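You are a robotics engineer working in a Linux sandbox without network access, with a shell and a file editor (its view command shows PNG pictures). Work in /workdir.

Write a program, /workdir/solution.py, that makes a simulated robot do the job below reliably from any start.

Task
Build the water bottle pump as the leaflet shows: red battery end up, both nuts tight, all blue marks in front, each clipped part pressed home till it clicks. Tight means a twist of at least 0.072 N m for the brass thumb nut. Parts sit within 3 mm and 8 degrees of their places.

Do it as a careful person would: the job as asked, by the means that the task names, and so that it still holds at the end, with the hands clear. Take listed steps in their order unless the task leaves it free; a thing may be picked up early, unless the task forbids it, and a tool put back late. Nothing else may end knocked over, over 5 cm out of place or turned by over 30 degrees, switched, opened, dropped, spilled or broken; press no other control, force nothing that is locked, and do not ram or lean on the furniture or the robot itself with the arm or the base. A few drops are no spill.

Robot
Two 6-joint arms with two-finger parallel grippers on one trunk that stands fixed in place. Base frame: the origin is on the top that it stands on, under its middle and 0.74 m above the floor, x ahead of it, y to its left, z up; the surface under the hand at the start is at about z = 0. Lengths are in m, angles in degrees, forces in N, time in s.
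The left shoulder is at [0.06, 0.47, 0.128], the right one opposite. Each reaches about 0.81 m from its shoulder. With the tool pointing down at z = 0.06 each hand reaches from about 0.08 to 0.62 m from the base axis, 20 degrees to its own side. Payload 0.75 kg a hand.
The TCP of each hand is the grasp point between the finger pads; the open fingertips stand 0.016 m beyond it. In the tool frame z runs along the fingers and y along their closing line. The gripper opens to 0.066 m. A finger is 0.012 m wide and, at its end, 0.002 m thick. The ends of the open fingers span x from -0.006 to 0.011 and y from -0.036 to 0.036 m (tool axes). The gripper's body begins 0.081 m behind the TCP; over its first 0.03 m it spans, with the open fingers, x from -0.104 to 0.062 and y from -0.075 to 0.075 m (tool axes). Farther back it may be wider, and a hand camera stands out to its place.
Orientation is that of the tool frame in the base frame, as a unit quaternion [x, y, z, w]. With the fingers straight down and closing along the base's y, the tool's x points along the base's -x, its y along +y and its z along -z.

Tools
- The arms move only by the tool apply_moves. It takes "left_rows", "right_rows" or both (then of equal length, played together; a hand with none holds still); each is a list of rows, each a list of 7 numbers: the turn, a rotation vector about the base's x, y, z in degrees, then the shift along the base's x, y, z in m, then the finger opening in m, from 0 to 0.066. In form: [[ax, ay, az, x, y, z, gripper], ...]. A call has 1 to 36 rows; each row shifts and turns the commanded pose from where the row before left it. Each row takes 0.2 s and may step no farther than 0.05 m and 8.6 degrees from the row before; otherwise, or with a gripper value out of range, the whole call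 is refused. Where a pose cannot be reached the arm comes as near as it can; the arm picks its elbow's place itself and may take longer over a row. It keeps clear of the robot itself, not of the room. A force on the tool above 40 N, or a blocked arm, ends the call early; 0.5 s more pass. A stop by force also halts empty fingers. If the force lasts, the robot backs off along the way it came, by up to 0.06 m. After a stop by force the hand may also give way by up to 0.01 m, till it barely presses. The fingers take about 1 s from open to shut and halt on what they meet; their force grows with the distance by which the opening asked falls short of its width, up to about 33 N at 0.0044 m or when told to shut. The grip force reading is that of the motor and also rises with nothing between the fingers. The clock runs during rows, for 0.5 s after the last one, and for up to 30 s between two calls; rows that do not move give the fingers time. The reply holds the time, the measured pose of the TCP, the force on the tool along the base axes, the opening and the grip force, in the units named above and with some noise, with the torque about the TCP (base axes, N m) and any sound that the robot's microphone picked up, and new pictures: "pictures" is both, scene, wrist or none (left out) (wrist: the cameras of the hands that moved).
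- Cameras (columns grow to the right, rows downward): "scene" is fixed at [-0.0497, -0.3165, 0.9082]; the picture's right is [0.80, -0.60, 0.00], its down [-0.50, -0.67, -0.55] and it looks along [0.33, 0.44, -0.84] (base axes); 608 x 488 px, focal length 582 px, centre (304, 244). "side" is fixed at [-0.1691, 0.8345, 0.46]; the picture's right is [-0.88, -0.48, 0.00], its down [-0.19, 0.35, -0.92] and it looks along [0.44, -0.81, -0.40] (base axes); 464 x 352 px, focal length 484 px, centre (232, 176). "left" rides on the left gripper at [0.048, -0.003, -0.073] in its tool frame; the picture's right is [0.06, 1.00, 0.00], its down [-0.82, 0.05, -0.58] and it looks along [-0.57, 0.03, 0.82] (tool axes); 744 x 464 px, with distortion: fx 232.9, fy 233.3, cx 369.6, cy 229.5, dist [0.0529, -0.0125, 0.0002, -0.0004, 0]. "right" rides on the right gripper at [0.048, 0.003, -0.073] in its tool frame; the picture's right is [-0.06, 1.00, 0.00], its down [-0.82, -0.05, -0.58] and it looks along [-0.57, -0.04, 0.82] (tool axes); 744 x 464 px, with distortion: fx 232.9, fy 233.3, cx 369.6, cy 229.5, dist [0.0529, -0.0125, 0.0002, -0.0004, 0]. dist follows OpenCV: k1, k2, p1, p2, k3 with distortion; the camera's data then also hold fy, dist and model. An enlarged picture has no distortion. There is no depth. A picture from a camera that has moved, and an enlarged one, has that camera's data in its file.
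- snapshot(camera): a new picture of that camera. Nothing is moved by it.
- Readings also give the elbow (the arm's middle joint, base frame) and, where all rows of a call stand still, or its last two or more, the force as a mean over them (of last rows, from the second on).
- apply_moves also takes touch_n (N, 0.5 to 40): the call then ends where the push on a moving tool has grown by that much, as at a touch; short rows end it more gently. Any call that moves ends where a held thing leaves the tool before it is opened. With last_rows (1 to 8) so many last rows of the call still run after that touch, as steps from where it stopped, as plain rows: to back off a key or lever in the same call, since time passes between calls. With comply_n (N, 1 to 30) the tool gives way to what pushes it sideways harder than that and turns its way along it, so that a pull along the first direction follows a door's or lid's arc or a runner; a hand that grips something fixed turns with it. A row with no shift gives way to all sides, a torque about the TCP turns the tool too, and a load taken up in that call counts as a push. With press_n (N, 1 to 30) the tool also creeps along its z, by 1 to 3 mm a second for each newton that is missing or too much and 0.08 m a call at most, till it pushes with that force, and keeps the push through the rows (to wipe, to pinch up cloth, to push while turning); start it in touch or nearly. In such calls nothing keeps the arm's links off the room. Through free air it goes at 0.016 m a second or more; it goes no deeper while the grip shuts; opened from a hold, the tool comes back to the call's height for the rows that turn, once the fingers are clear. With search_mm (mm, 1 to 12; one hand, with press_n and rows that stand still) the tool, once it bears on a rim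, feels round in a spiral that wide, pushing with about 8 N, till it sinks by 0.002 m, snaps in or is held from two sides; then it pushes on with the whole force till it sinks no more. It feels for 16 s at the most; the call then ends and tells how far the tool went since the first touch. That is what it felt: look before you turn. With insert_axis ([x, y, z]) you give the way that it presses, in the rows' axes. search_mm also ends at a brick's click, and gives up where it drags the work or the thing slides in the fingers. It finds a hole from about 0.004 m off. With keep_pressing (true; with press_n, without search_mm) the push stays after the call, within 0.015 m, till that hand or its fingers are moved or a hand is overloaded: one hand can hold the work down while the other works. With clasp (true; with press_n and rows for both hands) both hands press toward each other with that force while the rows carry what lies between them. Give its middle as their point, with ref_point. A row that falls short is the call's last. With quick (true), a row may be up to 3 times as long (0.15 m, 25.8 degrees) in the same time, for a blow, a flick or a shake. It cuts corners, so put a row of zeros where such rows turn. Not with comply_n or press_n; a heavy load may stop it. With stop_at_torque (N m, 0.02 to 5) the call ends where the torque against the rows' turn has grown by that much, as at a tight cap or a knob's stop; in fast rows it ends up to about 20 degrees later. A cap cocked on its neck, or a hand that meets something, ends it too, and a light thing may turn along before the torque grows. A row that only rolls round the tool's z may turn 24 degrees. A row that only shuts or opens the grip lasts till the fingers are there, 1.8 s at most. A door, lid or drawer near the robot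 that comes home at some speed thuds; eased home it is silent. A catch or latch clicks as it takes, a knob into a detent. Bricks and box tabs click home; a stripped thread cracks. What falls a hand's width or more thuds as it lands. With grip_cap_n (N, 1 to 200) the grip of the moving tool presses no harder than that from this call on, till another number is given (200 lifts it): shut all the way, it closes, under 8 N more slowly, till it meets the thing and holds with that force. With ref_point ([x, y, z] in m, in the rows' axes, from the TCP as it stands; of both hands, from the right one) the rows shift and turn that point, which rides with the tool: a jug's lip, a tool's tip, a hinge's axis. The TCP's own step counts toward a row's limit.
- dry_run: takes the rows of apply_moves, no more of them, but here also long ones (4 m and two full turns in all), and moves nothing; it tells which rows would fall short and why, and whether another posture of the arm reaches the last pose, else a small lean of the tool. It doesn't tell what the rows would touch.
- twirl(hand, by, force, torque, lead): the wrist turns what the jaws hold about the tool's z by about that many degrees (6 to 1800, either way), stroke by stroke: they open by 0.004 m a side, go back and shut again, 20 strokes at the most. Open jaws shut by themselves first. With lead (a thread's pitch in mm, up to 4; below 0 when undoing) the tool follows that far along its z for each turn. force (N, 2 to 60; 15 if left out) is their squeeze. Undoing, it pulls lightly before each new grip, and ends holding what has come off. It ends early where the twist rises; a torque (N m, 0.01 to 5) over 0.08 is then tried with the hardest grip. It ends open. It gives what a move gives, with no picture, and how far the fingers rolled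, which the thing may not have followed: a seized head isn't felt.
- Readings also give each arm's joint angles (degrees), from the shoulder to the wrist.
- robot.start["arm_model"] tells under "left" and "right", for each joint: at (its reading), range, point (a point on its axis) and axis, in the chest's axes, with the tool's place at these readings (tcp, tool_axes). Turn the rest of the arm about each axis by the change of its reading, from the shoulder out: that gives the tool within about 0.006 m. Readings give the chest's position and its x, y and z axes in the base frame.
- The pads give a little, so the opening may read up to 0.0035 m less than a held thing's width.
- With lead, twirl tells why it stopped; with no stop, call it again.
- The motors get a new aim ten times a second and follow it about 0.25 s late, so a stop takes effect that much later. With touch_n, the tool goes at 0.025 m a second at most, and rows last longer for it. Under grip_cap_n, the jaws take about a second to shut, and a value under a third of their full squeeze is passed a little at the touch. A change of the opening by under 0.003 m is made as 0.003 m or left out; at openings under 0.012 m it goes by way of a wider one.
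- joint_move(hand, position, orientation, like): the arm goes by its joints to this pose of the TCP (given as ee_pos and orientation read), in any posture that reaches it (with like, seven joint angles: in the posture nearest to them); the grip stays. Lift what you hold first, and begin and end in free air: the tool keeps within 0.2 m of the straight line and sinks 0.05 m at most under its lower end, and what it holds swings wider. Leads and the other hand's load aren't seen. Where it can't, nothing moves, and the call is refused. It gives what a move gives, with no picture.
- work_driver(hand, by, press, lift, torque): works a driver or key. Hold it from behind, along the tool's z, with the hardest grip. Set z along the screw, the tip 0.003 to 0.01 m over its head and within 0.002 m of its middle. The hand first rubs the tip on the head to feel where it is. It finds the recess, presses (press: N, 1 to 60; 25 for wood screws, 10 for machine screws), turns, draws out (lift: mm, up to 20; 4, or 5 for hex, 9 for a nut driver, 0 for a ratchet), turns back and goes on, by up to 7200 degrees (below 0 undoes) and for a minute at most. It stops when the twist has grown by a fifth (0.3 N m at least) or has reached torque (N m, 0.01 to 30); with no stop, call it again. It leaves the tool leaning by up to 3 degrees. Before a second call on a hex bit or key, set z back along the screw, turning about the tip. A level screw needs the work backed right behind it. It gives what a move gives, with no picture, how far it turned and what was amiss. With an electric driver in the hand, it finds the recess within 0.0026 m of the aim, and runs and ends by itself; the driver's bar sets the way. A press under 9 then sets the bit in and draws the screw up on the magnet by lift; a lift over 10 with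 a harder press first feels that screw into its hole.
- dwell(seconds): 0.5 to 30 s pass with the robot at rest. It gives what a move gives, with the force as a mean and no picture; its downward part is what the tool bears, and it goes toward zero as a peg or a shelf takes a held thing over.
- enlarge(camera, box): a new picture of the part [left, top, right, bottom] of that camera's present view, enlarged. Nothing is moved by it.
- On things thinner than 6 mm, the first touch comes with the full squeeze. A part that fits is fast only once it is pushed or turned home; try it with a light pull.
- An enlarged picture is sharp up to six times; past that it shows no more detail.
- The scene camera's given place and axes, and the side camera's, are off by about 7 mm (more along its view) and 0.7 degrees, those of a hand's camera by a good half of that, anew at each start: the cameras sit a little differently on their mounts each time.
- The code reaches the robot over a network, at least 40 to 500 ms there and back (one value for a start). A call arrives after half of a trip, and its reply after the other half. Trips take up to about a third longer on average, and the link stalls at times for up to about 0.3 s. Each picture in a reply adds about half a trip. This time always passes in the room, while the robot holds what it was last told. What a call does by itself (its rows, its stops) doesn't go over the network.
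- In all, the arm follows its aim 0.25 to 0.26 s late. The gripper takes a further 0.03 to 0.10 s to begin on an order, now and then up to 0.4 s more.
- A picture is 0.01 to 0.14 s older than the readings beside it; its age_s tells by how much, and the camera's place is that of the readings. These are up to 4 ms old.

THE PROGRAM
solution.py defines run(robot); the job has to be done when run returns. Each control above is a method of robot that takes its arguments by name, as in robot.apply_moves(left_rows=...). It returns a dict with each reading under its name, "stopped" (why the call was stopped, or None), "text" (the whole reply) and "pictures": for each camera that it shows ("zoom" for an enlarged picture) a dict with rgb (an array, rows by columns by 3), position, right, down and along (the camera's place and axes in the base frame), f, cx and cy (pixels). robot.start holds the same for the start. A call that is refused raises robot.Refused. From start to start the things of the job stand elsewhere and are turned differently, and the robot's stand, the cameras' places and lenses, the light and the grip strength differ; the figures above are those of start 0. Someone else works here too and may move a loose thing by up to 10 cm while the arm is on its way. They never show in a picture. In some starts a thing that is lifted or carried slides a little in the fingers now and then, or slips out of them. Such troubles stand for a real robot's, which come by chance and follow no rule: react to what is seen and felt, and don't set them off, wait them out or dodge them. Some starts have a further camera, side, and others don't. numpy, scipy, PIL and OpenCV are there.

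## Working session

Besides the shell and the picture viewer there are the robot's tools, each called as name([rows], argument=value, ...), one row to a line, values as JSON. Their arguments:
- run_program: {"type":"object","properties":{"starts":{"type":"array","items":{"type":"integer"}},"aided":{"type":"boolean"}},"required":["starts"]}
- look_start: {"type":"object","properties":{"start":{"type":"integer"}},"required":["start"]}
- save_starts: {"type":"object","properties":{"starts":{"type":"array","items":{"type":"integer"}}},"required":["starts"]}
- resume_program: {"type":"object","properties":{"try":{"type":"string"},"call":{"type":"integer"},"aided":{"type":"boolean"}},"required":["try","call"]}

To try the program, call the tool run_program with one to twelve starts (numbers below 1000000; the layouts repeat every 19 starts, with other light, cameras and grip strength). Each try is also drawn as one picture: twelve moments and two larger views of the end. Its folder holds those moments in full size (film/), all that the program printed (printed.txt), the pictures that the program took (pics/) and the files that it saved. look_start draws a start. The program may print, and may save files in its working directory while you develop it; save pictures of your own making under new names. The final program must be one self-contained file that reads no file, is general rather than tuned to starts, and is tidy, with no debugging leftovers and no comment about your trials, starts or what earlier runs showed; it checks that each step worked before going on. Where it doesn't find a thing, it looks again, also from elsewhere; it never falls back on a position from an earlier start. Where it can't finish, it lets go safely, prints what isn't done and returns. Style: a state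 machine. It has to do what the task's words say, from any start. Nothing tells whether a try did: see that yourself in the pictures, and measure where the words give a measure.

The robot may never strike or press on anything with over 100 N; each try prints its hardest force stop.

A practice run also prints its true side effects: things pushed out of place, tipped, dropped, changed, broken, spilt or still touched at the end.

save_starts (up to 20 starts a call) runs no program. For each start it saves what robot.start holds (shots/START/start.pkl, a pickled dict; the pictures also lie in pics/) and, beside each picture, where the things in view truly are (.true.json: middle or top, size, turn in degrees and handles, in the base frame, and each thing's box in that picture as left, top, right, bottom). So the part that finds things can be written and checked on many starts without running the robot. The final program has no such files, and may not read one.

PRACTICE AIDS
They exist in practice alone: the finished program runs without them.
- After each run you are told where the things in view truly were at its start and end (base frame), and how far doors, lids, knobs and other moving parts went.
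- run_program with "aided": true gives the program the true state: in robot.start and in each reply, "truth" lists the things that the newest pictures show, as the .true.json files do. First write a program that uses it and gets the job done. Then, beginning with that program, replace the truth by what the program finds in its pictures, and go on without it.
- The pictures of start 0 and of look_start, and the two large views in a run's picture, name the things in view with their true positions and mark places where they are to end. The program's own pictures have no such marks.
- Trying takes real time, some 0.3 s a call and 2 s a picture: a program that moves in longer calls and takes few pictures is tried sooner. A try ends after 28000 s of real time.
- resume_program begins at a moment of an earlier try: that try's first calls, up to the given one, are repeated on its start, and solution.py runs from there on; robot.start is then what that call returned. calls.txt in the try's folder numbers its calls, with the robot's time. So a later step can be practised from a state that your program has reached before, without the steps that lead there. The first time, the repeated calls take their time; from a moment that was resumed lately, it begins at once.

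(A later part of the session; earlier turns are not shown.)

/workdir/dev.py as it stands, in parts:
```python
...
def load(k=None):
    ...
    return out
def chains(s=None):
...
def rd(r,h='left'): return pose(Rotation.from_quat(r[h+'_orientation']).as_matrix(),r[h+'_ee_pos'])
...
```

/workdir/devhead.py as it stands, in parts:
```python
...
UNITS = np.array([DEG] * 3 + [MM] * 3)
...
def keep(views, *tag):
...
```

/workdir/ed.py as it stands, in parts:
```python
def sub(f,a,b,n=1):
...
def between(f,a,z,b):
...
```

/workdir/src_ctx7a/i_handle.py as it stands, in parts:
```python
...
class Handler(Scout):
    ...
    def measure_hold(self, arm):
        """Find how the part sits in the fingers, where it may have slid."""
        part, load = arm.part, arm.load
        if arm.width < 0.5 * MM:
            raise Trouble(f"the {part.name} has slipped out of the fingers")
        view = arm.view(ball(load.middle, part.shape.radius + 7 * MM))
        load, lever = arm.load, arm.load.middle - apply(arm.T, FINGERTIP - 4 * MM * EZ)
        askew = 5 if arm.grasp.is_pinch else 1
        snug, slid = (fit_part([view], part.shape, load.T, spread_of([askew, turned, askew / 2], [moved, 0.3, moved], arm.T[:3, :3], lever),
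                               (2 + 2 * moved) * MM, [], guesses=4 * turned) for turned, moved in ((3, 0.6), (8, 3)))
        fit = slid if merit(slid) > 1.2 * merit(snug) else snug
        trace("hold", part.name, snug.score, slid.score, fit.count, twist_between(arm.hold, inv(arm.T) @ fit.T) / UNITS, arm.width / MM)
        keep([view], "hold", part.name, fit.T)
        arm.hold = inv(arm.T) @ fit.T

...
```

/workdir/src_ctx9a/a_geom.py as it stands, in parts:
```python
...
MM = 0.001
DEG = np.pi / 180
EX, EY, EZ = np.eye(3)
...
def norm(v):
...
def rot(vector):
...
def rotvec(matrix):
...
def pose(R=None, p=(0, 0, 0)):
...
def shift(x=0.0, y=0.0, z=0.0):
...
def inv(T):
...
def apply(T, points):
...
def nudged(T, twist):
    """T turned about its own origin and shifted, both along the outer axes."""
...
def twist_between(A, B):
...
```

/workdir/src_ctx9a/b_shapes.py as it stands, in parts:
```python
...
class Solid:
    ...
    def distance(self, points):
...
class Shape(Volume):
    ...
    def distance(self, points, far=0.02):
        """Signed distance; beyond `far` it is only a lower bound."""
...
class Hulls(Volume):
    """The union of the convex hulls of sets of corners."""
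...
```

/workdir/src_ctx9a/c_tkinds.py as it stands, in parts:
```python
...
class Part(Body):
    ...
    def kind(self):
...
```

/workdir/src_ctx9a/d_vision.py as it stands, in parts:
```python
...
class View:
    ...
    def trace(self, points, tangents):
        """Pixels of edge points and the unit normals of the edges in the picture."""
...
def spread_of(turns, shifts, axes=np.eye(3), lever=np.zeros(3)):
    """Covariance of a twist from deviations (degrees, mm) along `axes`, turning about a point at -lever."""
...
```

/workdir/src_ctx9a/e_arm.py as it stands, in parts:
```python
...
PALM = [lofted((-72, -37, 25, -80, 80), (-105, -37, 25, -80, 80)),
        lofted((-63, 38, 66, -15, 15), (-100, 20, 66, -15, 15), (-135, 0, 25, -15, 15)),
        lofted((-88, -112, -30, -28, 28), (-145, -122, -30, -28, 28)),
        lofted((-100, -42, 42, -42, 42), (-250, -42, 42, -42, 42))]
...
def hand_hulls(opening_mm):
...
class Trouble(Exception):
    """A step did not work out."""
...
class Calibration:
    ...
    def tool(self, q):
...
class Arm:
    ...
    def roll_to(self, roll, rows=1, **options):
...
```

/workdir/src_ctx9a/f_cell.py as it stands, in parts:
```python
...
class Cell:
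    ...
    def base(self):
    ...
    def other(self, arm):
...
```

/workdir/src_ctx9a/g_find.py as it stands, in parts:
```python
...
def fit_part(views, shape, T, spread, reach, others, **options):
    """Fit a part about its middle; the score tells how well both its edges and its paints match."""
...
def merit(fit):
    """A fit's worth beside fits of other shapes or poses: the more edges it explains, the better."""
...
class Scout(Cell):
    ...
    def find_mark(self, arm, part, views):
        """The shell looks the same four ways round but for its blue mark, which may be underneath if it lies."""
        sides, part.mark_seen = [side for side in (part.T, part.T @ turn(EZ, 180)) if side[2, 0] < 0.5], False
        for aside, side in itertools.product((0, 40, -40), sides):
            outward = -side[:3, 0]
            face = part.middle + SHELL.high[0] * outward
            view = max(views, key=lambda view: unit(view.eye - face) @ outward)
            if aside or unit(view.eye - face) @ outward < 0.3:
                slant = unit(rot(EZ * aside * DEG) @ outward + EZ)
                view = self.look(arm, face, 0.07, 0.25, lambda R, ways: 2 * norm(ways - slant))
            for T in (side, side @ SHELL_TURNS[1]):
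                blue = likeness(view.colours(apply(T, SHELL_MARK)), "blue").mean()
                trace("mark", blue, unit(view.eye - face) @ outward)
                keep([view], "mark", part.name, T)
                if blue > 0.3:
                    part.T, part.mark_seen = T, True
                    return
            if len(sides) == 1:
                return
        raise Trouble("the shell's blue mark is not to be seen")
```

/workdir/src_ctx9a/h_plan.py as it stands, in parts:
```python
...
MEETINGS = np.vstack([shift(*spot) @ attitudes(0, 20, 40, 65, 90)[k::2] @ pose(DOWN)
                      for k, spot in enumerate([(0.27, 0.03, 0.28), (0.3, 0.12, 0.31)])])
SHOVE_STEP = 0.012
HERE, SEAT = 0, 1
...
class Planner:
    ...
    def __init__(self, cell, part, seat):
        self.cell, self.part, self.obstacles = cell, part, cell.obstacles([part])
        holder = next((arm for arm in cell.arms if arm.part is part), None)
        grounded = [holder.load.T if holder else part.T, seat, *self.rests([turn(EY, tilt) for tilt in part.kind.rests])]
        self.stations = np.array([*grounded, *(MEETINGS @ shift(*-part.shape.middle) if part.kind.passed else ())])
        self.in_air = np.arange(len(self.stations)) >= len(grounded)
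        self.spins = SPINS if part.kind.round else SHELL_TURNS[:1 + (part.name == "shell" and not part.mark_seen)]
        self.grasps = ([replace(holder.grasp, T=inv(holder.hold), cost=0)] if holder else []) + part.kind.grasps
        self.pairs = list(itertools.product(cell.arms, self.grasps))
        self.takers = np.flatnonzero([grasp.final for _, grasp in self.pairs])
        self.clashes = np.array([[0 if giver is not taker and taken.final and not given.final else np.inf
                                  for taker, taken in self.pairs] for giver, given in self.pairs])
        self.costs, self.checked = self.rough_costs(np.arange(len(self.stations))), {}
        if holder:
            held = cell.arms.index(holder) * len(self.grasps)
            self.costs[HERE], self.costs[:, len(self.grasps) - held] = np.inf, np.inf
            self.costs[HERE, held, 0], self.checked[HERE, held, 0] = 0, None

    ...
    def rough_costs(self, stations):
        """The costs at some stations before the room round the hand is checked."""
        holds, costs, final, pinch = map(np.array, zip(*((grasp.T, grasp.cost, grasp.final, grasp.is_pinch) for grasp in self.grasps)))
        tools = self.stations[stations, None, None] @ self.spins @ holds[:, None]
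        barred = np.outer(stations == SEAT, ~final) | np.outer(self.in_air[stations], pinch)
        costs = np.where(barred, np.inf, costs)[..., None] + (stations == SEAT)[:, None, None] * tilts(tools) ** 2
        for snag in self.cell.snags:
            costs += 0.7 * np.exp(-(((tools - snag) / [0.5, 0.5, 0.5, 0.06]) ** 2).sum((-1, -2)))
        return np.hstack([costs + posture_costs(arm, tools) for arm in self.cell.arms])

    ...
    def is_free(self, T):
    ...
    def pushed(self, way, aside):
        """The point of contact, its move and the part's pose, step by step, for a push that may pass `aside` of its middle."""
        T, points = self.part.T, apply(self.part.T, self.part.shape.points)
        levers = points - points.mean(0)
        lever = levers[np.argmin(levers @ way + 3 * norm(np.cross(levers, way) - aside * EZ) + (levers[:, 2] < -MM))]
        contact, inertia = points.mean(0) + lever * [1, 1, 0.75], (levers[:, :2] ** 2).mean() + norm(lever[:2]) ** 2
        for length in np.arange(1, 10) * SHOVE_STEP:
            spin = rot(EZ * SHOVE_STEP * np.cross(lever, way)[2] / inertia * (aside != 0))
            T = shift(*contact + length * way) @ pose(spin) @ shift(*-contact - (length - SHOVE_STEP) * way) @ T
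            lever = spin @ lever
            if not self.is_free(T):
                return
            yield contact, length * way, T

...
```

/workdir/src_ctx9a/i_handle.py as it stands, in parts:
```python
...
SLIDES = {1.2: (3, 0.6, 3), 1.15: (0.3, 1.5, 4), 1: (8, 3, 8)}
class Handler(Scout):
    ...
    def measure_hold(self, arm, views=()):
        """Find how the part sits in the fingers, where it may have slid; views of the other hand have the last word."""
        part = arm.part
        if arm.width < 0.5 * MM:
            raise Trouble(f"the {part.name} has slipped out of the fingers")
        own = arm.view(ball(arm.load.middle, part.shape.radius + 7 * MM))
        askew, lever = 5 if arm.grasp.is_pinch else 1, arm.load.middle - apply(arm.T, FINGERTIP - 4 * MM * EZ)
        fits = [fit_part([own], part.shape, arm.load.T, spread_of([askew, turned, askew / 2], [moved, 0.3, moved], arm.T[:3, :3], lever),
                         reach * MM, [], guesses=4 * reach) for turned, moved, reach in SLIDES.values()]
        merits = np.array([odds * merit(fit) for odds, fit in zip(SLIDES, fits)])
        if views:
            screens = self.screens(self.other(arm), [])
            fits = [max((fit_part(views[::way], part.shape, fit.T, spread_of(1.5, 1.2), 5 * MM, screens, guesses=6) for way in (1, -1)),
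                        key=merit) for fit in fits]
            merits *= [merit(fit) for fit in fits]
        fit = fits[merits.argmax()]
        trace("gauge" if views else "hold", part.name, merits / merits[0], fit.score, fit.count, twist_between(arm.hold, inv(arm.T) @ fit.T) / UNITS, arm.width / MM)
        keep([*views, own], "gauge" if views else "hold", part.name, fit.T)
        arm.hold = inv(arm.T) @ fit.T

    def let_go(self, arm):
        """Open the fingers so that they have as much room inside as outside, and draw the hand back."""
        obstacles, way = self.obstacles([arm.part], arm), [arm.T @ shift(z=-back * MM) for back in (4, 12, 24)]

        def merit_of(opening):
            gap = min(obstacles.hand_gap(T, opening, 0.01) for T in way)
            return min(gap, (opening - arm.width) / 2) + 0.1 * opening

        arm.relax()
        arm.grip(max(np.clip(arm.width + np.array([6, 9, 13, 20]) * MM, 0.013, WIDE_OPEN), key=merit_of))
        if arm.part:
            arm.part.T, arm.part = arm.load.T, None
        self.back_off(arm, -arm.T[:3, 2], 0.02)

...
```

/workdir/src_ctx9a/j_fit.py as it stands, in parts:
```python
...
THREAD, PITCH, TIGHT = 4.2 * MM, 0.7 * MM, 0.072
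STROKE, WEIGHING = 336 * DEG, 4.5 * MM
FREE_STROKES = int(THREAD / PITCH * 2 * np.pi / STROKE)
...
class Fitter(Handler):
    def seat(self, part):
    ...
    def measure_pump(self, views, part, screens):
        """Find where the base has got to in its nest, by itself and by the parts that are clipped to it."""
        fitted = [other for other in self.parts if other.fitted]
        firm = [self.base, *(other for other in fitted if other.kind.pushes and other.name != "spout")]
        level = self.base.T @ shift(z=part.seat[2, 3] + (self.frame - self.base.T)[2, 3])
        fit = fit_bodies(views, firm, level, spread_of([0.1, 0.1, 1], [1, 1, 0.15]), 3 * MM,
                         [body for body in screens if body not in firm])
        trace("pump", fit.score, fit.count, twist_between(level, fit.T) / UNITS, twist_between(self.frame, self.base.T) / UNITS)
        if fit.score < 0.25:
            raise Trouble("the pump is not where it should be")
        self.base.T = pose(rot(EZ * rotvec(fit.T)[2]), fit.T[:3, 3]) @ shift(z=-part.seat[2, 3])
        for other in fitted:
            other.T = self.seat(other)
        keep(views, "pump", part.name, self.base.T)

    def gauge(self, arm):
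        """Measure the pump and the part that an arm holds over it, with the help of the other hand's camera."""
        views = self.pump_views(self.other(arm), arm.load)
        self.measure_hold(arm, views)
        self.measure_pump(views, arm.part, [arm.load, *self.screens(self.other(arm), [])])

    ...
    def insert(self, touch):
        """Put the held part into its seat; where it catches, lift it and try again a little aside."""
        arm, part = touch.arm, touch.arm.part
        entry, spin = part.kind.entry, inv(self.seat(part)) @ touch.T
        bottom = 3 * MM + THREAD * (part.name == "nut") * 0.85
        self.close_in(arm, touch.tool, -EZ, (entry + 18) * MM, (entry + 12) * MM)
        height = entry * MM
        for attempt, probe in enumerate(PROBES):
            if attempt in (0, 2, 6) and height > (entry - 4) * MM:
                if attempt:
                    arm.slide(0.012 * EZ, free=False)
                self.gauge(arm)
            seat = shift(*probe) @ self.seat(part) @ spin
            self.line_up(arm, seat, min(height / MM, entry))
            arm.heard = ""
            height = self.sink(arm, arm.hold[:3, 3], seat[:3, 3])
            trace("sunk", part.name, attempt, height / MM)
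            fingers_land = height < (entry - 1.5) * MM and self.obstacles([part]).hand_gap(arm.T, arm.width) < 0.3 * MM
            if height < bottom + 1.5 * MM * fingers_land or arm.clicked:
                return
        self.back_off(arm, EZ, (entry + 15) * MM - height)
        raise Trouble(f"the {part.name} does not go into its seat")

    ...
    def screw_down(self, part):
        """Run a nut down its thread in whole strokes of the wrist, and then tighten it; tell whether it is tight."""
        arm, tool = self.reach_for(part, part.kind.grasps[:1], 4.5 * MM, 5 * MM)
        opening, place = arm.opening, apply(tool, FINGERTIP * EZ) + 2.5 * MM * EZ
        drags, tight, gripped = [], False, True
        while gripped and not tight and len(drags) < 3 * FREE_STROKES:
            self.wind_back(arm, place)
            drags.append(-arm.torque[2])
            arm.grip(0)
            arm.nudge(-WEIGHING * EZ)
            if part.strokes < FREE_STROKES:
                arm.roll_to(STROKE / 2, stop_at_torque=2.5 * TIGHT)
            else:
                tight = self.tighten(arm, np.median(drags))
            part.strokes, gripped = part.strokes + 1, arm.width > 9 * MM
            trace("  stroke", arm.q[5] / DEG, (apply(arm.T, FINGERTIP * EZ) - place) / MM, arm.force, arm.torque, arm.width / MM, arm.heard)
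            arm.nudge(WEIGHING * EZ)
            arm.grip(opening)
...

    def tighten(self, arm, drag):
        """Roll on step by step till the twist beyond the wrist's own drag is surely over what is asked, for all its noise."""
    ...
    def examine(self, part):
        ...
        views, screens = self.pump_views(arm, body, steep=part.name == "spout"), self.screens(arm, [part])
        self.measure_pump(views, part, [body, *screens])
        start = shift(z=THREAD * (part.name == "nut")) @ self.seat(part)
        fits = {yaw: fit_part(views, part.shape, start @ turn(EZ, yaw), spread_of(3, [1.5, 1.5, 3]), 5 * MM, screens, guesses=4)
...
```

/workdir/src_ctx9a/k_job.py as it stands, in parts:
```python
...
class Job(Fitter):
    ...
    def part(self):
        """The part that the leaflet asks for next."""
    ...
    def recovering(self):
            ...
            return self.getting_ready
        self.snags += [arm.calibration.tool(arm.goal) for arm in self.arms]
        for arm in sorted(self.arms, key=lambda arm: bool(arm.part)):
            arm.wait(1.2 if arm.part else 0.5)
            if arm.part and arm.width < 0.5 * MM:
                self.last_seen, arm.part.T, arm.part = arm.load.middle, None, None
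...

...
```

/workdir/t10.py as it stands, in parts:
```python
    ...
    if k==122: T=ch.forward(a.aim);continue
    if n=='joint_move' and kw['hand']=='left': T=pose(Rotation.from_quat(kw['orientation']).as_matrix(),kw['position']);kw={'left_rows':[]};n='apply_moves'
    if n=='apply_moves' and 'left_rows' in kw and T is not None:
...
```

```bash
cd /workdir && export OMP_NUM_THREADS=1 OPENBLAS_NUM_THREADS=1 && python3 - <<'EOF'
from ed import *
between('i_','        merits = np.array([odds * merit(fit)','    def let_go','''        merits, seconds = np.array([odds * merit(fit) for odds, fit in zip(SLIDES, fits)]), fits
        if views:
            screens = self.screens(self.other(arm), [])
            seconds = [max((fit_part(views[::way], part.shape, fit.T, spread_of(1.5, 1.2), 5 * MM, screens, guesses=6) for way in (1, -1)),
                           key=merit) for fit in fits]
            merits *= [merit(fit) for fit in seconds]
        first, second = fits[merits.argmax()], seconds[merits.argmax()]
        T = nudged(first.T, twist_between(first.T, second.T) * (0.4 if part.name == "nut" else 1))
        trace("gauge" if views else "hold", part.name, merits / merits[0], second.score, second.count, twist_between(arm.hold, inv(arm.T) @ T) / UNITS, arm.width / MM)
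        keep([*views, own], "gauge" if views else "hold", part.name, T)
        arm.hold = inv(arm.T) @ T

''')
sub('i_','''        """Find how the part sits in the fingers, where it may have slid; views of the other hand have the last word."""''',
'''        """Find how the part sits in the fingers, where it may have slid.

        Views of the other hand have the last word, except on a nut, which the fingers mostly hide from them."""''')
from dev import *
for r,ns in(('33:48',(219,220,234)),('33:40',(218,219))):
    R=load(r)
    for k in ns:
        print(k,R[k][0],np.round(R[k][1].get('left_rows'),4).tolist(),[l for l in R[k][2]['text'].split('\n') if not l.startswith(('right','chest'))])
EOF
grep -l "fallen short" runs/*/log.txt; sed -n '/^class Chain/,$p' src/a_geom.py
```

```text
219 apply_moves [[0.0, 0.0, -0.0, 0.0043, 0.006, -0.0058, 0.038], [-0.0, -0.0, 0.0, 0.0015, 0.0011, -0.0021, 0.038], [-0.0, 0.0, -0.0, -0.0, -0.0022, 0.0011, 0.038]] ['time_s: 432.3', 'left_ee_pos: [0.2408, 0.3743, 0.0441]', 'left_orientation: [-0.207, 0.897, 0.105, 0.376]', 'left_contact_force: [-0.1, 0.6, 0.2]', 'left_ft_torque: [-0.05, 0.03, -0.05]', 'left_grip_width: 0.0376', 'left_grip_force: 0.0', 'left_joint angles: [71.6, -9.6, 0.0, 156.3, -55.4, 59.2, 138.4]', 'left_elbow: [0.063, 0.462, 0.434]', "left joints allow a turn about the tool's z of: [120.0, 0.0]"]
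220 apply_moves [[0.0, 0.0, 0.0, 0.0023, 0.0039, -0.0044, 0.038], [0.0, 0.0, -0.0, 0.0017, 0.0011, -0.0021, 0.038], [0.0, -0.0, 0.0, -0.0, -0.002, 0.0009, 0.038]] ['time_s: 433.1', 'left_ee_pos: [0.2407, 0.3746, 0.0437]', 'left_orientation: [-0.207, 0.897, 0.106, 0.376]', 'left_contact_force: [-1.4, 0.2, 1.8]', 'left_ft_torque: [0.03, 0.0, 0.05]', 'left_grip_width: 0.0376', 'left_grip_force: 0.1', 'left_joint angles: [71.6, -9.4, 0.0, 156.3, -55.4, 59.2, 138.4]', 'left_elbow: [0.063, 0.4611, 0.4342]', "left hand out of reach, approached as far as the arm can: row 1 (row 1: the arm would meet the robot's body; short by 0.005 m and 0.0 degrees)", "left joints allow a turn about the tool's z of: [120.0, 0.0]"]
234 apply_moves [[0.0, 0.0, 0.0, 0.0039, 0.0062, -0.0062, 0.038], [-0.0, -0.0, -0.0, 0.0016, 0.0012, -0.0021, 0.038], [-0.0, 0.0, 0.0, -0.0, -0.0023, 0.0011, 0.038]] ['time_s: 459.4', 'left_ee_pos: [0.2342, 0.3695, 0.0444]', 'left_orientation: [0.895, 0.208, 0.378, -0.111]', 'left_contact_force: [-1.0, 0.5, 2.3]', 'left_ft_torque: [0.07, 0.03, 0.03]', 'left_grip_width: 0.0376', 'left_grip_force: 0.0', 'left_joint angles: [74.3, -8.5, 0.0, 155.5, -53.6, 61.0, -40.6]', 'left_elbow: [0.064, 0.456, 0.4341]', "left hand out of reach, approached as far as the arm can: row 1 (row 1: the arm would meet the robot's body; short by 0.009 m and 0.0 degrees)", "left joints allow a turn about the tool's z of: [20.0, 0.0]"]
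218 apply_moves [[0.0, 0.0, 0.0, -0.0005, 0.0058, -0.0042, 0.029], [-0.0, -0.0, -0.0, 0.001, 0.0011, -0.0025, 0.029], [-0.0, -0.0, -0.0, 0.0018, -0.0047, 0.0022, 0.029]] ['time_s: 455.6', 'left_ee_pos: [0.2285, 0.4242, 0.0245]', 'left_orientation: [0.386, 0.892, 0.225, 0.075]', 'left_contact_force: [-2.3, 2.2, 0.7]', 'left_ft_torque: [-0.05, 0.0, -0.1]', 'left_grip_width: 0.0289', 'left_grip_force: 0.1', 'left_joint angles: [46.9, -17.9, 0.0, 158.0, -37.4, 49.2, 27.3]', 'left_elbow: [0.0361, 0.4961, 0.4319]', "left joints allow a turn about the tool's z of: [10.0, 0.0]"]
219 apply_moves [[0.0, 0.0, 0.0, -0.0, 0.0066, -0.0058, 0.029], [0.0, 0.0, -0.0, -0.0012, -0.0009, 0.0003, 0.029]] ['time_s: 456.5', 'left_ee_pos: [0.2292, 0.4237, 0.0235]', 'left_orientation: [0.387, 0.891, 0.225, 0.075]', 'left_contact_force: [-1.6, -0.8, 0.4]', 'left_ft_torque: [0.09, 0.04, -0.02]', 'left_grip_width: 0.0289', 'left_grip_force: 0.1', 'left_joint angles: [46.8, -17.6, 0.0, 158.0, -37.6, 48.8, 27.4]', 'left_elbow: [0.037, 0.4949, 0.4321]', "left hand out of reach, approached as far as the arm can: row 1 (row 1: the arm would meet the robot's body; short by 0.007 m and 0.0 degrees)", "left joints allow a turn about the tool's z of: [10.0, 0.0]"]
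runs/033_start40/log.txt
runs/033_start48/log.txt
class Chain:
    """Kinematics of one arm: waist, shoulder, elbow and a three-axis wrist."""

    JOINTS = [0, 1, 3, 4, 5, 6]

    def __init__(self, model, chest):
        at = np.array(model["at"])[self.JOINTS] * DEG
        points = np.array(model["point"])[self.JOINTS] + chest
        axes = np.array(model["axis"])[self.JOINTS]
        self.shoulder, elbow, wrist = points[1], points[2], points[4]
        tcp = np.array(model["tcp"]) + chest
        self.upper, self.fore, self.hand = norm(elbow - self.shoulder), norm(wrist - elbow), norm(tcp - wrist)
        self.signs = np.sign([axes[0, 2], 1, 1, axes[3] @ (wrist - elbow), 1, axes[5] @ (tcp - wrist)])
        self.limits = np.sort(np.array(model["range"])[self.JOINTS] * DEG * self.signs[:, None], axis=1)
        rise = elbow - self.shoulder
        self.crook = np.arctan2(rise @ np.cross(axes[1], EZ), rise[2]) - at[1]

    def from_reading(self, angles):
        return np.array(angles)[self.JOINTS] * DEG * self.signs

    def to_reading(self, q):
        return np.insert(q * self.signs / DEG, 2, 0.0).tolist()

    def links(self, q):
        """The tool's pose, and a point on and the direction of each joint's axis."""
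        R1 = rot(EZ * q[0])
        R3 = R1 @ rot(EY * (q[1] + q[2]))
        R4 = R3 @ rot(EZ * q[3])
        R6 = R4 @ rot(EY * q[4]) @ rot(EZ * q[5])
        elbow = self.shoulder + self.upper * (R1 @ rot(EY * (q[1] + self.crook)))[:, 2]
        wrist = elbow + self.fore * R3[:, 2]
        points = np.array([self.shoulder, self.shoulder, elbow, wrist, wrist, wrist])
        axes = np.array([EZ, R1[:, 1], R1[:, 1], R3[:, 2], R4[:, 1], R6[:, 2]])
        return pose(R6, wrist + self.hand * R6[:, 2]), points, axes

    def forward(self, q):
        return self.links(q)[0]

    def jacobian(self, q):
        T, points, axes = self.links(q)
        return np.vstack([axes.T, np.cross(axes, T[:3, 3] - points).T])

    def inverse(self, T):
        """Joint angles for one tool pose or many; out of reach, the arm is stretched."""
        R = T[..., :3, :3]
        w = T[..., :3, 3] - self.hand * R[..., 2] - self.shoulder
        reach = norm(w)
        q0 = np.arctan2(w[..., 1], w[..., 0])
        cosine = (reach ** 2 - self.upper ** 2 - self.fore ** 2) / (2 * self.upper * self.fore)
        bend = np.arccos(np.clip(cosine, -1, 1))
        lean = (np.arccos(w[..., 2] / reach)
                - np.arctan2(self.fore * np.sin(bend), self.upper + self.fore * np.cos(bend)))
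        forearm = Rotation.from_euler("ZY", np.stack([q0, lean + bend], -1).reshape(-1, 2)).as_matrix()
        W = np.swapaxes(forearm.reshape(R.shape), -1, -2) @ R
        return np.stack([q0, lean - self.crook, bend + self.crook, np.arctan2(W[..., 1, 2], W[..., 0, 2]),
                         np.arccos(np.clip(W[..., 2, 2], -1, 1)), np.arctan2(W[..., 2, 1], -W[..., 2, 0])], -1)

    def room(self, q):
        """How far (rad) the joints are from their limits and from a stretched elbow or wrist."""
        room = np.minimum(q - self.limits[:, 0], self.limits[:, 1] - q).min(-1)
        return np.minimum(room, np.minimum(q[..., 2] - self.crook, q[..., 4]) - 10 * DEG)
```

```bash
cd /workdir && export OMP_NUM_THREADS=1 OPENBLAS_NUM_THREADS=1 && python3 - <<'EOF'
from dev import *
C=chains();print(C['left'].limits/DEG,C['left'].crook/DEG,C['left'].upper,C['left'].fore,C['left'].hand,C['left'].signs)
A=[];B=[]
for d in sorted(glob.glob('runs/0[23]*')):
    try: R=load(d)
    except Exception as e: continue
    for k,(n,kw,r) in enumerate(R):
        for h in C:
            if h+'_rows' in kw and h+'_joint angles' in r:
                q=np.array(r[h+'_joint angles'])
                if 'out of reach' in r['text']: B.append((d,k,q,[l for l in r['text'].split('\n') if 'out of reach' in l][0][60:200]))
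                elif q[3]>148: A.append(np.r_[q,np.array(r[h+'_ee_pos'])*100])
for b in B: print(*b)
A=np.array(A);print(len(A));A=A[np.argsort(-A[:,3])];print(A[:90:3].round())
EOF
```

```text
[[-175.  175.]
 [-104.   70.]
 [   2.  178.]
 [-175.  175.]
 [-105.  126.]
 [-175.  175.]] 11.2369515705406 0.3058652971489247 0.2999484955788243 0.19964859127977838 [-1.  1.  1. -1.  1. -1.]
runs/032_start35 159 [ 94.   -4.1   0.  140.9 -17.5  83.4  93. ] w 21 (row 21: the arm would meet the robot's body; short by 0.0 m and 4.0 degrees)
runs/032_start35 160 [ 94.2  -3.9   0.  141.2 -17.8  82.7  93.3] w 2 (row 2: the arm would meet the robot's body; short by 0.004 m and 0.0 degrees)
runs/033_start40 219 [ 46.8 -17.6   0.  158.  -37.6  48.8  27.4] w 1 (row 1: the arm would meet the robot's body; short by 0.007 m and 0.0 degrees)
runs/033_start48 220 [ 71.6  -9.4   0.  156.3 -55.4  59.2 138.4] w 1 (row 1: the arm would meet the robot's body; short by 0.005 m and 0.0 degrees)
runs/033_start48 234 [ 74.3  -8.5   0.  155.5 -53.6  61.  -40.6] w 1 (row 1: the arm would meet the robot's body; short by 0.009 m and 0.0 degrees)
runs/033_start48 248 [ 71.3  -8.7   0.  155.9 -55.6  59.3 138.6] w 1 (row 1: the arm would meet the robot's body; short by 0.004 m and 0.0 degrees)
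runs/033_start48 262 [ 73.7  -8.7   0.  155.7 -54.1  60.6 -40.7] w 1 (row 1: the arm would meet the robot's body; short by 0.007 m and 0.0 degrees)
106
[[  86.  -16.    0.  161.  -95.   31.  111.   18.   23.    5.]
 [  81.   -9.    0.  160. -108.   29.  122.   19.   22.    4.]
 [  79.   -6.    0.  159. -113.   29.  126.   20.   21.    3.]
 [   8.  -47.    0.  158.   87.   47.   14.   26.   29.   21.]
 [  41.  -34.    0.  158.  122.   23.  166.   25.   22.   18.]
 [  40.  -33.    0.  157.  129.   24.  141.   26.   22.   18.]
 [  51.  -22.    0.  157.  -34.   55.   27.   22.   42.    4.]
 [  -9.  -46.    0.  157.   34.   76.  -40.   17.   38.   10.]
 [  65.  -26.    0.  156.   -2.   50.  154.   13.   34.    3.]
 [  53.  -24.    0.  156.  -33.   58.   26.   22.   41.    5.]
 [  36.  -32.    0.  156.  116.   26. -125.   26.   22.   18.]
 [  74.   -9.    0.  156.  -54.   61.  -41.   23.   37.    4.]
 [  74.   -9.    0.  156.  -54.   61.  -41.   23.   37.    4.]
 [  76.  -10.    0.  155.  -52.   63.  -41.   23.   37.    5.]
 [  76.  -12.    0.  154.  -50.   65.  136.   23.   37.    6.]
 [  76.  -12.    0.  154.  -50.   64.  136.   23.   37.    6.]
 [  77.  -11.    0.  154.  -50.   65.  -43.   23.   37.    6.]
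 [ -13.  -39.    0.  154.   32.   75.  -42.   19.   40.   10.]
 [  46.  -26.    0.  154.  143.   22.  -28.   27.   19.   18.]
 [ -11.  -42.    0.  153.   31.   78.  -39.   18.   39.   11.]
 [  63.  -18.    0.  152.   -2.   46.   15.   14.   32.    2.]
 [  65.  -37.    0.  152.  -33.   57.  145.   22.   35.   10.]
 [  51.  -14.    0.  151.  165.   30.   -8.   28.   16.   15.]
 [  88.  -12.    0.  151.  -42.   73.  -50.   19.   35.    7.]
 [  38.  -19.    0.  150.    0.   46.   -7.   21.   35.    3.]
 [  38.  -18.    0.  150.    0.   46.    3.   21.   35.    3.]
 [  63.  -21.    0.  150.   -2.   53.   15.   14.   32.    4.]
 [  62.  -34.    0.  150.  -34.   69.  153.   22.   39.   11.]
 [  67.    1.    0.  150.  -52.   63.  125.   25.   38.    3.]
 [  62.  -22.    0.  150.   -2.   54.   14.   15.   32.    5.]]
```

```bash
cd /workdir && export OMP_NUM_THREADS=1 OPENBLAS_NUM_THREADS=1 && grep -n -A6 "^def ball\|^def lofted" src/*.py; grep -n -A28 "^class Hulls" src/*.py; python3 - <<'EOF'
from dev import *
C=chains()
A=[];B=[]
for d in sorted(glob.glob('runs/0[23]*')):
    try: R=load(d)
    except Exception as e: continue
    for k,(n,kw,r) in enumerate(R):
        for h in C:
            if h+'_rows' in kw and h+'_joint angles' in r:
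                q=np.array(r[h+'_joint angles']);T=rd(r,h)
                if q[3]<125: continue
                H=hand_hulls(40);P=apply(T,H.points)-C[h].shoulder;i=norm(P).argmin();row=np.r_[norm(P[i]),P[i]]*1000
                if 'out of reach' in r['text']: B.append((d,k,row))
                else: A.append((row[0],d,k,row.round(),q.round()))
for b in B: print(*b)
A.sort(key=lambda a:a[0])
for a in A[:30]: print(*a[1:])
EOF
```

```text
src/a_geom.py:80:def ball(middle, radius):
src/a_geom.py-81-    """Points on a sphere."""
src/a_geom.py-82-    return middle + radius * unit(np.array([way for way in itertools.product((-1.0, 0.0, 1.0), repeat=3) if any(way)]))
src/a_geom.py-83-
src/a_geom.py-84-
src/a_geom.py-85-def level_grid(xs, ys, step):
src/a_geom.py-86-    return np.array([(x, y, 0) for y in np.arange(*ys, step) for x in np.arange(*xs, step)])
--
src/b_shapes.py:200:def lofted(*slices):
src/b_shapes.py-201-    """The corners of level rectangles, each given as (z, x from, x to, y from, y to) in mm."""
src/b_shapes.py-202-    return np.array([(x, y, z) for z, *ends in slices for x in ends[:2] for y in ends[2:]]) * MM
src/b_shapes.py-203-
src/b_shapes.py-204-
src/b_shapes.py-205-class Hulls(Volume):
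src/b_shapes.py-206-    """The union of the convex hulls of sets of corners."""
src/b_shapes.py:205:class Hulls(Volume):
src/b_shapes.py-206-    """The union of the convex hulls of sets of corners."""
src/b_shapes.py-207-
src/b_shapes.py-208-    def __init__(self, *corner_sets):
src/b_shapes.py-209-        super().__init__(np.vstack(corner_sets))
src/b_shapes.py-210-        hulls = [ConvexHull(corners) for corners in corner_sets]
src/b_shapes.py-211-        planes = [np.unique(hull.equations.round(5), axis=0) for hull in hulls]
src/b_shapes.py-212-        self.planes, self.firsts = np.vstack(planes), np.cumsum([0, *map(len, planes[:-1])])
src/b_shapes.py-213-        sides = [hull.points[np.delete(face, k)] for hull in hulls for i, face in enumerate(hull.simplices)
src/b_shapes.py-214-                 for k, j in enumerate(hull.neighbors[i]) if i < j and norm(hull.equations[i] - hull.equations[j]) > 1e-4]
src/b_shapes.py-215-        self.points = np.vstack([*corner_sets, *(a + np.outer(spaced(norm(b - a), 14 * MM), b - a) for a, b in sides)])
src/b_shapes.py-216-
src/b_shapes.py-217-    def distance(self, points, far=None):
src/b_shapes.py-218-        gaps = self.planes[:, :3] @ points.T + self.planes[:, 3:]
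src/b_shapes.py-219-        return np.min([part.max(0) for part in np.split(gaps, self.firsts[1:])], axis=0)
runs/032_start35 159 [106.23   6.1  -99.53  36.62]
runs/032_start35 160 [104.62   6.19 -98.75  34.  ]
runs/033_start40 219 [ 94.99  82.99 -41.73 -19.86]
runs/033_start48 220 [ 95.76  62.51 -67.55 -26.45]
runs/033_start48 234 [ 96.13  62.72 -70.66 -17.74]
runs/033_start48 248 [ 97.87  63.87 -69.09 -26.94]
runs/033_start48 262 [ 96.26  64.45 -69.14 -18.21]
runs/024_start28 99 [ 44.  40. -18.   5.] [ 65. -24.   0. 157.  -2.  48. 154.]
runs/024_start28 98 [ 45.  41. -18.   5.] [ 65. -24.   0. 157.  -2.  48. 154.]
runs/024_start28 97 [ 46.  41. -18.   8.] [ 65. -25.   0. 157.  -2.  49. 154.]
runs/024_start28 96 [ 46.  42. -20.  -0.] [ 65. -26.   0. 156.  -2.  50. 154.]
runs/024_start28 95 [ 47.  42. -20.   6.] [ 65. -28.   0. 156.  -2.  53. 154.]
runs/024_start28 100 [ 47.  41. -22.   5.] [ 65. -28.   0. 155.  -2.  54. 154.]
runs/024_start28 93 [ 48.  42. -22.   9.] [ 65. -29.   0. 154.  -2.  56. 154.]
runs/024_start28 92 [ 51.  43. -21.  16.] [ 64. -30.   0. 153.  -2.  58. 153.]
runs/033_start54 153 [ 58.  52. -22.  13.] [ -9. -46.   0. 157.  34.  76. -40.]
runs/033_start63 162 [ 61.  58. -14.  12.] [-12. -43.   0. 156.  32.  75. -42.]
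runs/032_start35 155 [ 63.  57. -24.  10.] [ -8. -43.   0. 157.  34.  74. -40.]
runs/032_start31 161 [ 68.  63. -16.  20.] [-11. -42.   0. 153.  31.  78. -39.]
runs/033_start50 159 [ 70.  66. -18.  13.] [-13. -39.   0. 154.  32.  75. -42.]
runs/033_start48 225 [ 82.  64. -44.  24.] [ 62. -34.   0. 150. -34.  69. 153.]
runs/033_start48 253 [ 82.  64. -44.  25.] [ 62. -34.   0. 150. -34.  69. 152.]
runs/033_start40 224 [ 82.  63. -51.  10.] [ 60. -36.   0. 152. -28.  70.  34.]
runs/033_start40 211 [ 83.  65. -48.  20.] [ 58. -38.   0. 151. -27.  71.  51.]
runs/026_start29 214 [85. 66. 20. 49.] [-19. -25.   0. 144.  28.  74. 146.]
runs/026_start21 217 [85. 47. 41. 58.] [-36. -23.   0. 144.  29.  80. 154.]
runs/033_start40 213 [ 86.  69. -51.   3.] [ 53. -24.   0. 156. -33.  58.  26.]
runs/033_start40 214 [ 87.  72. -48.  -4.] [ 51. -22.   0. 157. -34.  55.  27.]
runs/033_start48 267 [ 88.  28. -82. -16.] [ 88. -12.   0. 151. -42.  73. -50.]
runs/033_start48 239 [ 89.  28. -83. -17.] [ 88. -12.   0. 151. -42.  72. -50.]
runs/033_start40 221 [ 89.  74. -50.  -3.] [ 51. -22.   0. 156. -34.  55.  26.]
runs/033_start40 216 [ 90.  77. -45.  -9.] [ 49. -20.   0. 157. -35.  53.  27.]
runs/032_start36 224 [ 91.  62. -57.  34.] [ 65. -37.   0. 152. -33.  57. 145.]
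runs/033_start48 264 [ 91.  43. -79. -16.] [ 78. -12.   0. 154. -50.  65. -43.]
runs/033_start48 243 [ 91.  50. -76. -12.] [ 76. -12.   0. 154. -50.  65. 136.]
runs/033_start40 217 [ 91.  79. -43. -15.] [ 48. -19.   0. 158. -36.  51.  27.]
runs/033_start48 250 [ 92.  51. -76. -14.] [ 76. -11.   0. 154. -51.  64. 137.]
```

```bash
cd /workdir && export OMP_NUM_THREADS=1 OPENBLAS_NUM_THREADS=1 && python3 - <<'EOF'
from dev import *
C=chains()
A=[];B=[];PP=[Hulls(p).points for p in PALM]
for d in sorted(glob.glob('runs/0[23]*')):
    try: R=load(d)
    except Exception as e: continue
    for k,(n,kw,r) in enumerate(R):
        for h in C:
            if h+'_rows' in kw and h+'_joint angles' in r:
                q=np.array(r[h+'_joint angles']);T=rd(r,h)
                if q[3]<125: continue
                e=np.array(r[h+'_elbow'])-C[h].shoulder;row=[]
                for pts in PP+[np.outer(np.linspace(-.2,-.08,13),EZ)]:
                    P=apply(T,pts)-C[h].shoulder;row.append(norm(P-np.outer(np.clip(P[:,2],-.13,0),EZ)).min())
                row=np.array(row)*1000
                if 'out of reach' in r['text']: B.append((d,k,row.round(),q.round()))
                else: A.append((d,k,row.round(),q.round()))
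for b in B: print(*b)
for j in (0,4):
    print(j);A.sort(key=lambda a:a[2][j])
    for a in A[:14]: print(*a)
EOF
```

```text
runs/032_start35 159 [106. 138. 172. 146. 174.] [ 94.  -4.   0. 141. -18.  83.  93.]
runs/032_start35 160 [105. 137. 172. 144. 173.] [ 94.  -4.   0. 141. -18.  83.  93.]
runs/033_start40 219 [127.  93. 184. 111. 158.] [ 47. -18.   0. 158. -38.  49.  27.]
runs/033_start48 220 [ 92. 152. 152. 126. 171.] [ 72.  -9.   0. 156. -55.  59. 138.]
runs/033_start48 234 [ 91. 158. 141. 129. 173.] [ 74.  -8.   0. 156. -54.  61. -41.]
runs/033_start48 248 [ 94. 154. 154. 128. 173.] [ 71.  -9.   0. 156. -56.  59. 139.]
runs/033_start48 262 [ 91. 158. 141. 128. 173.] [ 74.  -9.   0. 156. -54.  61. -41.]
0
runs/033_start48 225 [ 82. 166. 132. 122. 170.] [ 62. -34.   0. 150. -34.  69. 153.]
runs/033_start48 253 [ 82. 166. 132. 122. 169.] [ 62. -34.   0. 150. -34.  69. 152.]
runs/033_start48 267 [ 85. 162. 138. 127. 171.] [ 88. -12.   0. 151. -42.  73. -50.]
runs/033_start48 239 [ 86. 163. 139. 128. 172.] [ 88. -12.   0. 151. -42.  72. -50.]
runs/033_start48 264 [ 89. 158. 140. 127. 172.] [ 78. -12.   0. 154. -50.  65. -43.]
runs/033_start48 243 [ 90. 153. 153. 127. 172.] [ 76. -12.   0. 154. -50.  65. 136.]
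runs/033_start48 260 [ 90. 157. 140. 128. 172.] [ 74.  -9.   0. 156. -54.  61. -41.]
runs/032_start36 224 [ 91. 168. 141. 127. 178.] [ 65. -37.   0. 152. -33.  57. 145.]
runs/033_start48 217 [ 91. 152. 152. 126. 171.] [ 73. -10.   0. 156. -54.  60. 138.]
runs/033_start48 229 [ 91. 160. 142. 129. 173.] [ 77. -12.   0. 154. -50.  65. -43.]
runs/033_start48 230 [ 91. 159. 142. 129. 173.] [ 77. -11.   0. 154. -50.  65. -42.]
runs/033_start48 231 [ 91. 159. 142. 129. 173.] [ 76. -10.   0. 155. -52.  63. -41.]
runs/033_start48 232 [ 91. 159. 141. 129. 173.] [ 74.  -9.   0. 156. -54.  61. -41.]
runs/033_start48 244 [ 91. 153. 153. 127. 172.] [ 75. -11.   0. 155. -52.  63. 137.]
4
runs/033_start54 153 [ 99.  58. 155.  87. 126.] [ -9. -46.   0. 157.  34.  76. -40.]
runs/033_start63 162 [102.  61. 159.  91. 128.] [-12. -43.   0. 156.  32.  75. -42.]
runs/032_start35 155 [104.  63. 159.  90. 130.] [ -8. -43.   0. 157.  34.  74. -40.]
runs/032_start31 161 [110.  68. 167. 102. 137.] [-11. -42.   0. 153.  31.  78. -39.]
runs/033_start50 159 [112.  70. 168. 102. 137.] [-13. -39.   0. 154.  32.  75. -42.]
runs/024_start28 95 [ 94. 150.  47.  94. 149.] [ 65. -28.   0. 156.  -2.  53. 154.]
runs/024_start28 96 [ 94. 148.  46.  94. 149.] [ 65. -26.   0. 156.  -2.  50. 154.]
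runs/024_start28 98 [ 94. 146.  45.  94. 149.] [ 65. -24.   0. 157.  -2.  48. 154.]
runs/024_start28 99 [ 94. 146.  44.  94. 149.] [ 65. -24.   0. 157.  -2.  48. 154.]
runs/024_start28 97 [ 95. 147.  46.  94. 149.] [ 65. -25.   0. 157.  -2.  49. 154.]
runs/033_start40 224 [123.  82. 179. 112. 149.] [ 60. -36.   0. 152. -28.  70.  34.]
runs/024_start28 92 [ 95. 157.  51.  99. 150.] [ 64. -30.   0. 153.  -2.  58. 153.]
runs/024_start28 93 [ 95. 154.  48.  97. 150.] [ 65. -29.   0. 154.  -2.  56. 154.]
runs/024_start28 100 [ 95. 153.  47.  96. 150.] [ 65. -28.   0. 155.  -2.  54. 154.]
```

```bash
cd /workdir && export OMP_NUM_THREADS=1 OPENBLAS_NUM_THREADS=1 && python3 - <<'EOF'
from ed import *
# pump lifted by a caught part
sub('j_','''        """Find where the base has got to in its nest, by itself and by the parts that are clipped to it."""''',
'''        """Find where the base has got to in its nest, by itself and the parts that are clipped to it; tell whether it is there."""''')
sub('j_','''        if fit.score < 0.25:
            raise Trouble("the pump is not where it should be")
        self.base.T = pose(rot(EZ * rotvec(fit.T)[2]), fit.T[:3, 3]) @ shift(z=-part.seat[2, 3])
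        for other in fitted:
            other.T = self.seat(other)
        keep(views, "pump", part.name, self.base.T)
''','''        if fit.score < 0.25:
            return False
        self.base.T = pose(rot(EZ * rotvec(fit.T)[2]), fit.T[:3, 3]) @ shift(z=-part.seat[2, 3])
        for other in fitted:
            other.T = self.seat(other)
        keep(views, "pump", part.name, self.base.T)
        return True
''')
sub('j_','''        self.measure_pump(views, arm.part, [arm.load''','''        return self.measure_pump(views, arm.part, [arm.load''')
sub('j_','''                self.gauge(arm)
''','''                # After a first attempt the pump may hang on the part; the next one sets it down again.
                if not self.gauge(arm) and not attempt:
                    raise Trouble("the pump is not where it should be")
''')
sub('j_','''        self.measure_pump(views, part, [body, *screens])
''','''        if not self.measure_pump(views, part, [body, *screens]):
            raise Trouble("the pump is not where it should be")
''')
sub('j_','''            if part.strokes < FREE_STROKES:
                arm.roll_to(STROKE / 2, stop_at_torque=2.5 * TIGHT)
            else:
                tight = self.tighten(arm, np.median(drags))
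            part.strokes, gripped = part.strokes + 1, arm.width > 9 * MM
''','''            part.strokes += 1
            if part.strokes <= FREE_STROKES:
                arm.roll_to(STROKE / 2, stop_at_torque=4 * TIGHT)
            else:
                tight = self.tighten(arm, np.median(drags))
            gripped = arm.width > 9 * MM
''')
sub('k_','''        self.snags += [arm.calibration.tool(arm.goal) for arm in self.arms]
        for arm in sorted(self.arms, key=lambda arm: bool(arm.part)):
''','''        for arm in sorted(self.arms, key=lambda arm: bool(arm.part)):
            self.snags += [arm.calibration.tool(arm.goal)] * (3 if arm.astray else 1)
''')
EOF
sed -n '/def recovering/,/def giving_up/p' src/k_job.py; W=200 ./lg.sh 33:48 "plan|TROUBLE|STATE|sunk|gauge|hold|pump" 740 880
```

```text
    def recovering(self):
        """Get the hands clear, see whether they still hold what they should, and go on from there."""
        if self.last_seen is None:
            return self.getting_ready
        for arm in sorted(self.arms, key=lambda arm: bool(arm.part)):
            self.snags += [arm.calibration.tool(arm.goal)] * (3 if arm.astray else 1)
            arm.wait(1.2 if arm.part else 0.5)
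            if arm.part and arm.width < 0.5 * MM:
                self.last_seen, arm.part.T, arm.part = arm.load.middle, None, None
            if self.obstacles(arm=arm).arm_gap(arm, arm.q) < 8 * MM:
                arm.trim *= 0
                arm.relax()
                self.back_off(arm, EZ if arm.part else -arm.T[:3, 2], 0.02)
        if self.holder:
            self.measure_hold(self.holder)
            return self.carrying
        if not self.part:
            return self.finishing
        place = self.last_seen if self.part.T is None else self.part.middle
        over_seat = norm((place - self.seat(self.part)[:3, 3])[:2]) < 0.045 and place[2] > 0.05
        return self.checking if over_seat else self.locating

    def giving_up(self):
== runs/033_start48
743 gauge shell [1.0 0.96 0.83] 0.669 354 [-0.36 -0.39 -1.48 0.14 -0.07 -0.28] 56.2
743 pump 0.537 537 [-0.01 -0.03 -0.64 -0.0 -0.25 0.16] [0.0 0.0 -0.69 -0.16 -0.51 -0.3]
749 sunk shell 0 75.026
767 sunk shell 1 5.064
776 sunk shell 2 4.779
782 sunk shell 3 4.869
794 sunk shell 4 4.879
806 sunk shell 5 4.78
815 sunk shell 6 5.062
821 sunk shell 7 4.961
833 sunk shell 8 4.779
834 TROUBLE the shell does not go into its seat
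834 STATE recovering shell 
837 hold shell [1.0 1.4 1.23] 0.686 294 [0.48 0.53 1.75 -0.03 -0.12 4.31] 56.2
837 STATE carrying shell 
837 plan shell 0.098 held l(35,7 t0@-3 x@89 p0 c0 o3.0)
845 gauge shell [1.0 0.96 0.83] 0.669 378 [-0.29 -0.26 -1.35 0.26 -0.22 -0.05] 56.2
845 pump 0.521 519 [-0.01 -0.01 0.24 0.19 0.34 -0.07] [0.0 0.0 -1.33 -0.17 -0.76 0.16]
864 sunk shell 0 1.092
864 STATE releasing shell 
869 STATE checking shell 
874 pump 0.734 64 [-0.01 -0.02 -0.27 0.08 0.23 -0.0] [0.0 0.0 -1.09 0.03 -0.42 -0.07]
874 STATE clipping shell 
```

```bash
cd /workdir && export OMP_NUM_THREADS=1 OPENBLAS_NUM_THREADS=1 && python3 - <<'EOF'
from ed import *
sub('k_','''arm.load.middle, None, None
''','''arm.load.middle, None, None
            if not arm.part and arm.opening == 0 and arm.width > 0.5 * MM:
                self.let_go(arm)
''')
sub('j_','''                    raise Trouble("the pump is not where it should be")
            seat =''','''                    raise Trouble("the pump is not where it should be")
            elif attempt in (2, 6):
                self.measure_hold(arm)
            seat =''')
# mark
sub('g_','''            if len(sides) == 1:
                return
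        raise Trouble("the shell's blue mark is not to be seen")''','''            if len(sides) == 1:
                return''')
sub('g_','''which may be underneath if it lies.''','''which may be out of sight.''')
sub('h_','''        holder = next((arm for arm in cell.arms if arm.part is part), None)
''','''        # A shell whose mark has not been seen has to be put down and looked at on the way.
        self.unsure = part.name == "shell" and not part.mark_seen
        holder = next((arm for arm in cell.arms if arm.part is part), None)
''')
sub('h_','''        self.stations = np.array([*grounded, *(MEETINGS @ shift(*-part.shape.middle) if part.kind.passed else ())])
''','''        meetings = MEETINGS @ shift(*-part.shape.middle) if part.kind.passed and not self.unsure else ()
        self.stations = np.array([*grounded, *meetings])
''')
sub('h_','''SHELL_TURNS[:1 + (part.name == "shell" and not part.mark_seen)]''','''SHELL_TURNS[:1 + self.unsure]''')
sub('h_','''        barred = np.outer(stations == SEAT, ~final) | np.outer(self.in_air[stations], pinch)
''','''        barred = (np.outer(stations == SEAT, ~final) | np.outer(stations == HERE, final & self.unsure)
                  | np.outer(self.in_air[stations], pinch))
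''')
# shove clearance
sub('h_','''        for length in np.arange(1, 10) * SHOVE_STEP:
''','''        berth = min(self.cell.base.distance(points).min() - 2 * MM, 0.02)
        for length in np.arange(1, 10) * SHOVE_STEP:
''')
sub('h_','''            if not self.is_free(T):
                return
''','''            if not self.is_free(T) or self.cell.base.distance(apply(T, self.part.shape.hull)).min() < berth:
                return
''')
EOF
grep -n -A14 "def distance" src/b_shapes.py | head -80; ./mk.sh exp/all.py; W=200 ./lg.sh 33:56 "STATE|plan|TROUBLE" 600 700; ls runs/033_start56/ck_* | tail -22 | tr '\n' ' '
```

```text
109:    def distance(self, points):
110-        points = apply(self.back, points)
111-        x, y = np.abs(points[:, 0]) - self.half[0], np.abs(points[:, 1]) - self.half[1]
112-        radius = np.hypot(np.maximum(x, 0), np.maximum(y, 0)) + np.minimum(np.maximum(x, y), 0)
113-        local = ((radius + 1j * points[:, 2])[:, None] - self.corners) * self.ways.conj()
114-        gaps = np.abs(local - np.clip(local.real, 0, self.lengths))
115-        nearest = np.arange(len(points)), gaps.argmin(1)
116-        return np.where(local.imag[nearest] > 1e-9, -1, 1) * gaps[nearest]
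117-
118-
119-def block(size, at, paint, step=1.0):
120-    """A box of `size` whose underside has its middle at `at`, in mm."""
121-    return Solid([(CORE, 0), (0, 0), (0, size[2]), (CORE, size[2])], paint, (size[0] / 2, size[1] / 2), at, step)
122-
123-
--
174:    def distance(self, points, far=0.02):
175-        """Signed distance; beyond `far` it is only a lower bound."""
176-        gaps = norm(np.maximum(np.maximum(self.low - points, points - self.high), 0))
177-        near = gaps < far
178-        if near.any():
179-            gaps[near] = np.min([solid.distance(points[near]) for solid in self.solids], axis=0)
180-        return gaps
181-
182-
183-@dataclass(eq=False)
184-class Body:
185-    shape: Volume
186-    T: np.ndarray
187-
188-    @property
--
192:    def distance(self, points, far=0.02):
193-        return self.shape.distance((points - self.T[:3, 3]) @ self.T[:3, :3], far)
194-
195-    def hides(self, points, eye):
196-        back = inv(self.T)
197-        return self.shape.hides(apply(back, points), apply(back, eye))
198-
199-
200-def lofted(*slices):
201-    """The corners of level rectangles, each given as (z, x from, x to, y from, y to) in mm."""
202-    return np.array([(x, y, z) for z, *ends in slices for x in ends[:2] for y in ends[2:]]) * MM
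203-
204-
205-class Hulls(Volume):
206-    """The union of the convex hulls of sets of corners."""
--
217:    def distance(self, points, far=None):
218-        gaps = self.planes[:, :3] @ points.T + self.planes[:, 3:]
219-        return np.min([part.max(0) for part in np.split(gaps, self.firsts[1:])], axis=0)
== runs/033_start56
608 STATE locating shell 
613 STATE taking shell 
613 plan shell 2.505 r(41,-9 t44@19 x@19 p46 c0.24 o7.0) r(12,2 t46@140 x@-40 p46 c0.24 o7.0) l(15,6 t15@-130 x@-130 p15 c0.0 o4.5) l(35,5 t15@-91 x@-91 p15 c0.0 o3.0)
624 STATE carrying shell 
624 plan shell 1.607 held r(12,2 t46@140 x@-44 p46 c0 o7.0) l(15,6 t15@-130 x@-130 p15 c0.0 o4.5) l(35,5 t15@-91 x@-91 p15 c0.0 o3.0)
635 STATE locating shell 
642 STATE taking shell 
642 plan shell 3.158 l(15,6 t45@-127 x@53 p135 c0.0 o4.5) l(30,16 t45@-90 x@-90 p135 c0.0 o4.5) r(30,8 t60@90 x@90 p30 c0.0 o4.5) r(35,4 t30@89 x@-91 p30 c0.0 o3.0)
646 TROUBLE the shell has been moved
646 STATE recovering shell 
649 STATE locating shell 
673 TROUBLE the shell's blue mark is not to be seen
673 STATE recovering shell 
675 STATE locating shell 
694 TROUBLE the shell's blue mark is not to be seen
694 STATE recovering shell 
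696 STATE locating shell 
runs/033_start56/ck_608.pkl runs/033_start56/ck_613.pkl runs/033_start56/ck_624.pkl runs/033_start56/ck_635.pkl runs/033_start56/ck_642.pkl runs/033_start56/ck_646.pkl runs/033_start56/ck_649.pkl runs/033_start56/ck_673.pkl runs/033_start56/ck_675.pkl runs/033_start56/ck_694.pkl runs/033_start56/ck_696.pkl runs/033_start56/ck_713.pkl runs/033_start56/ck_715.pkl runs/033_start56/ck_731.pkl runs/033_start56/ck_733.pkl runs/033_start56/ck_750.pkl runs/033_start56/ck_752.pkl runs/033_start56/ck_76.pkl runs/033_start56/ck_769.pkl runs/033_start56/ck_771.pkl runs/033_start56/ck_81.pkl runs/033_start56/ck_91.pkl 
```

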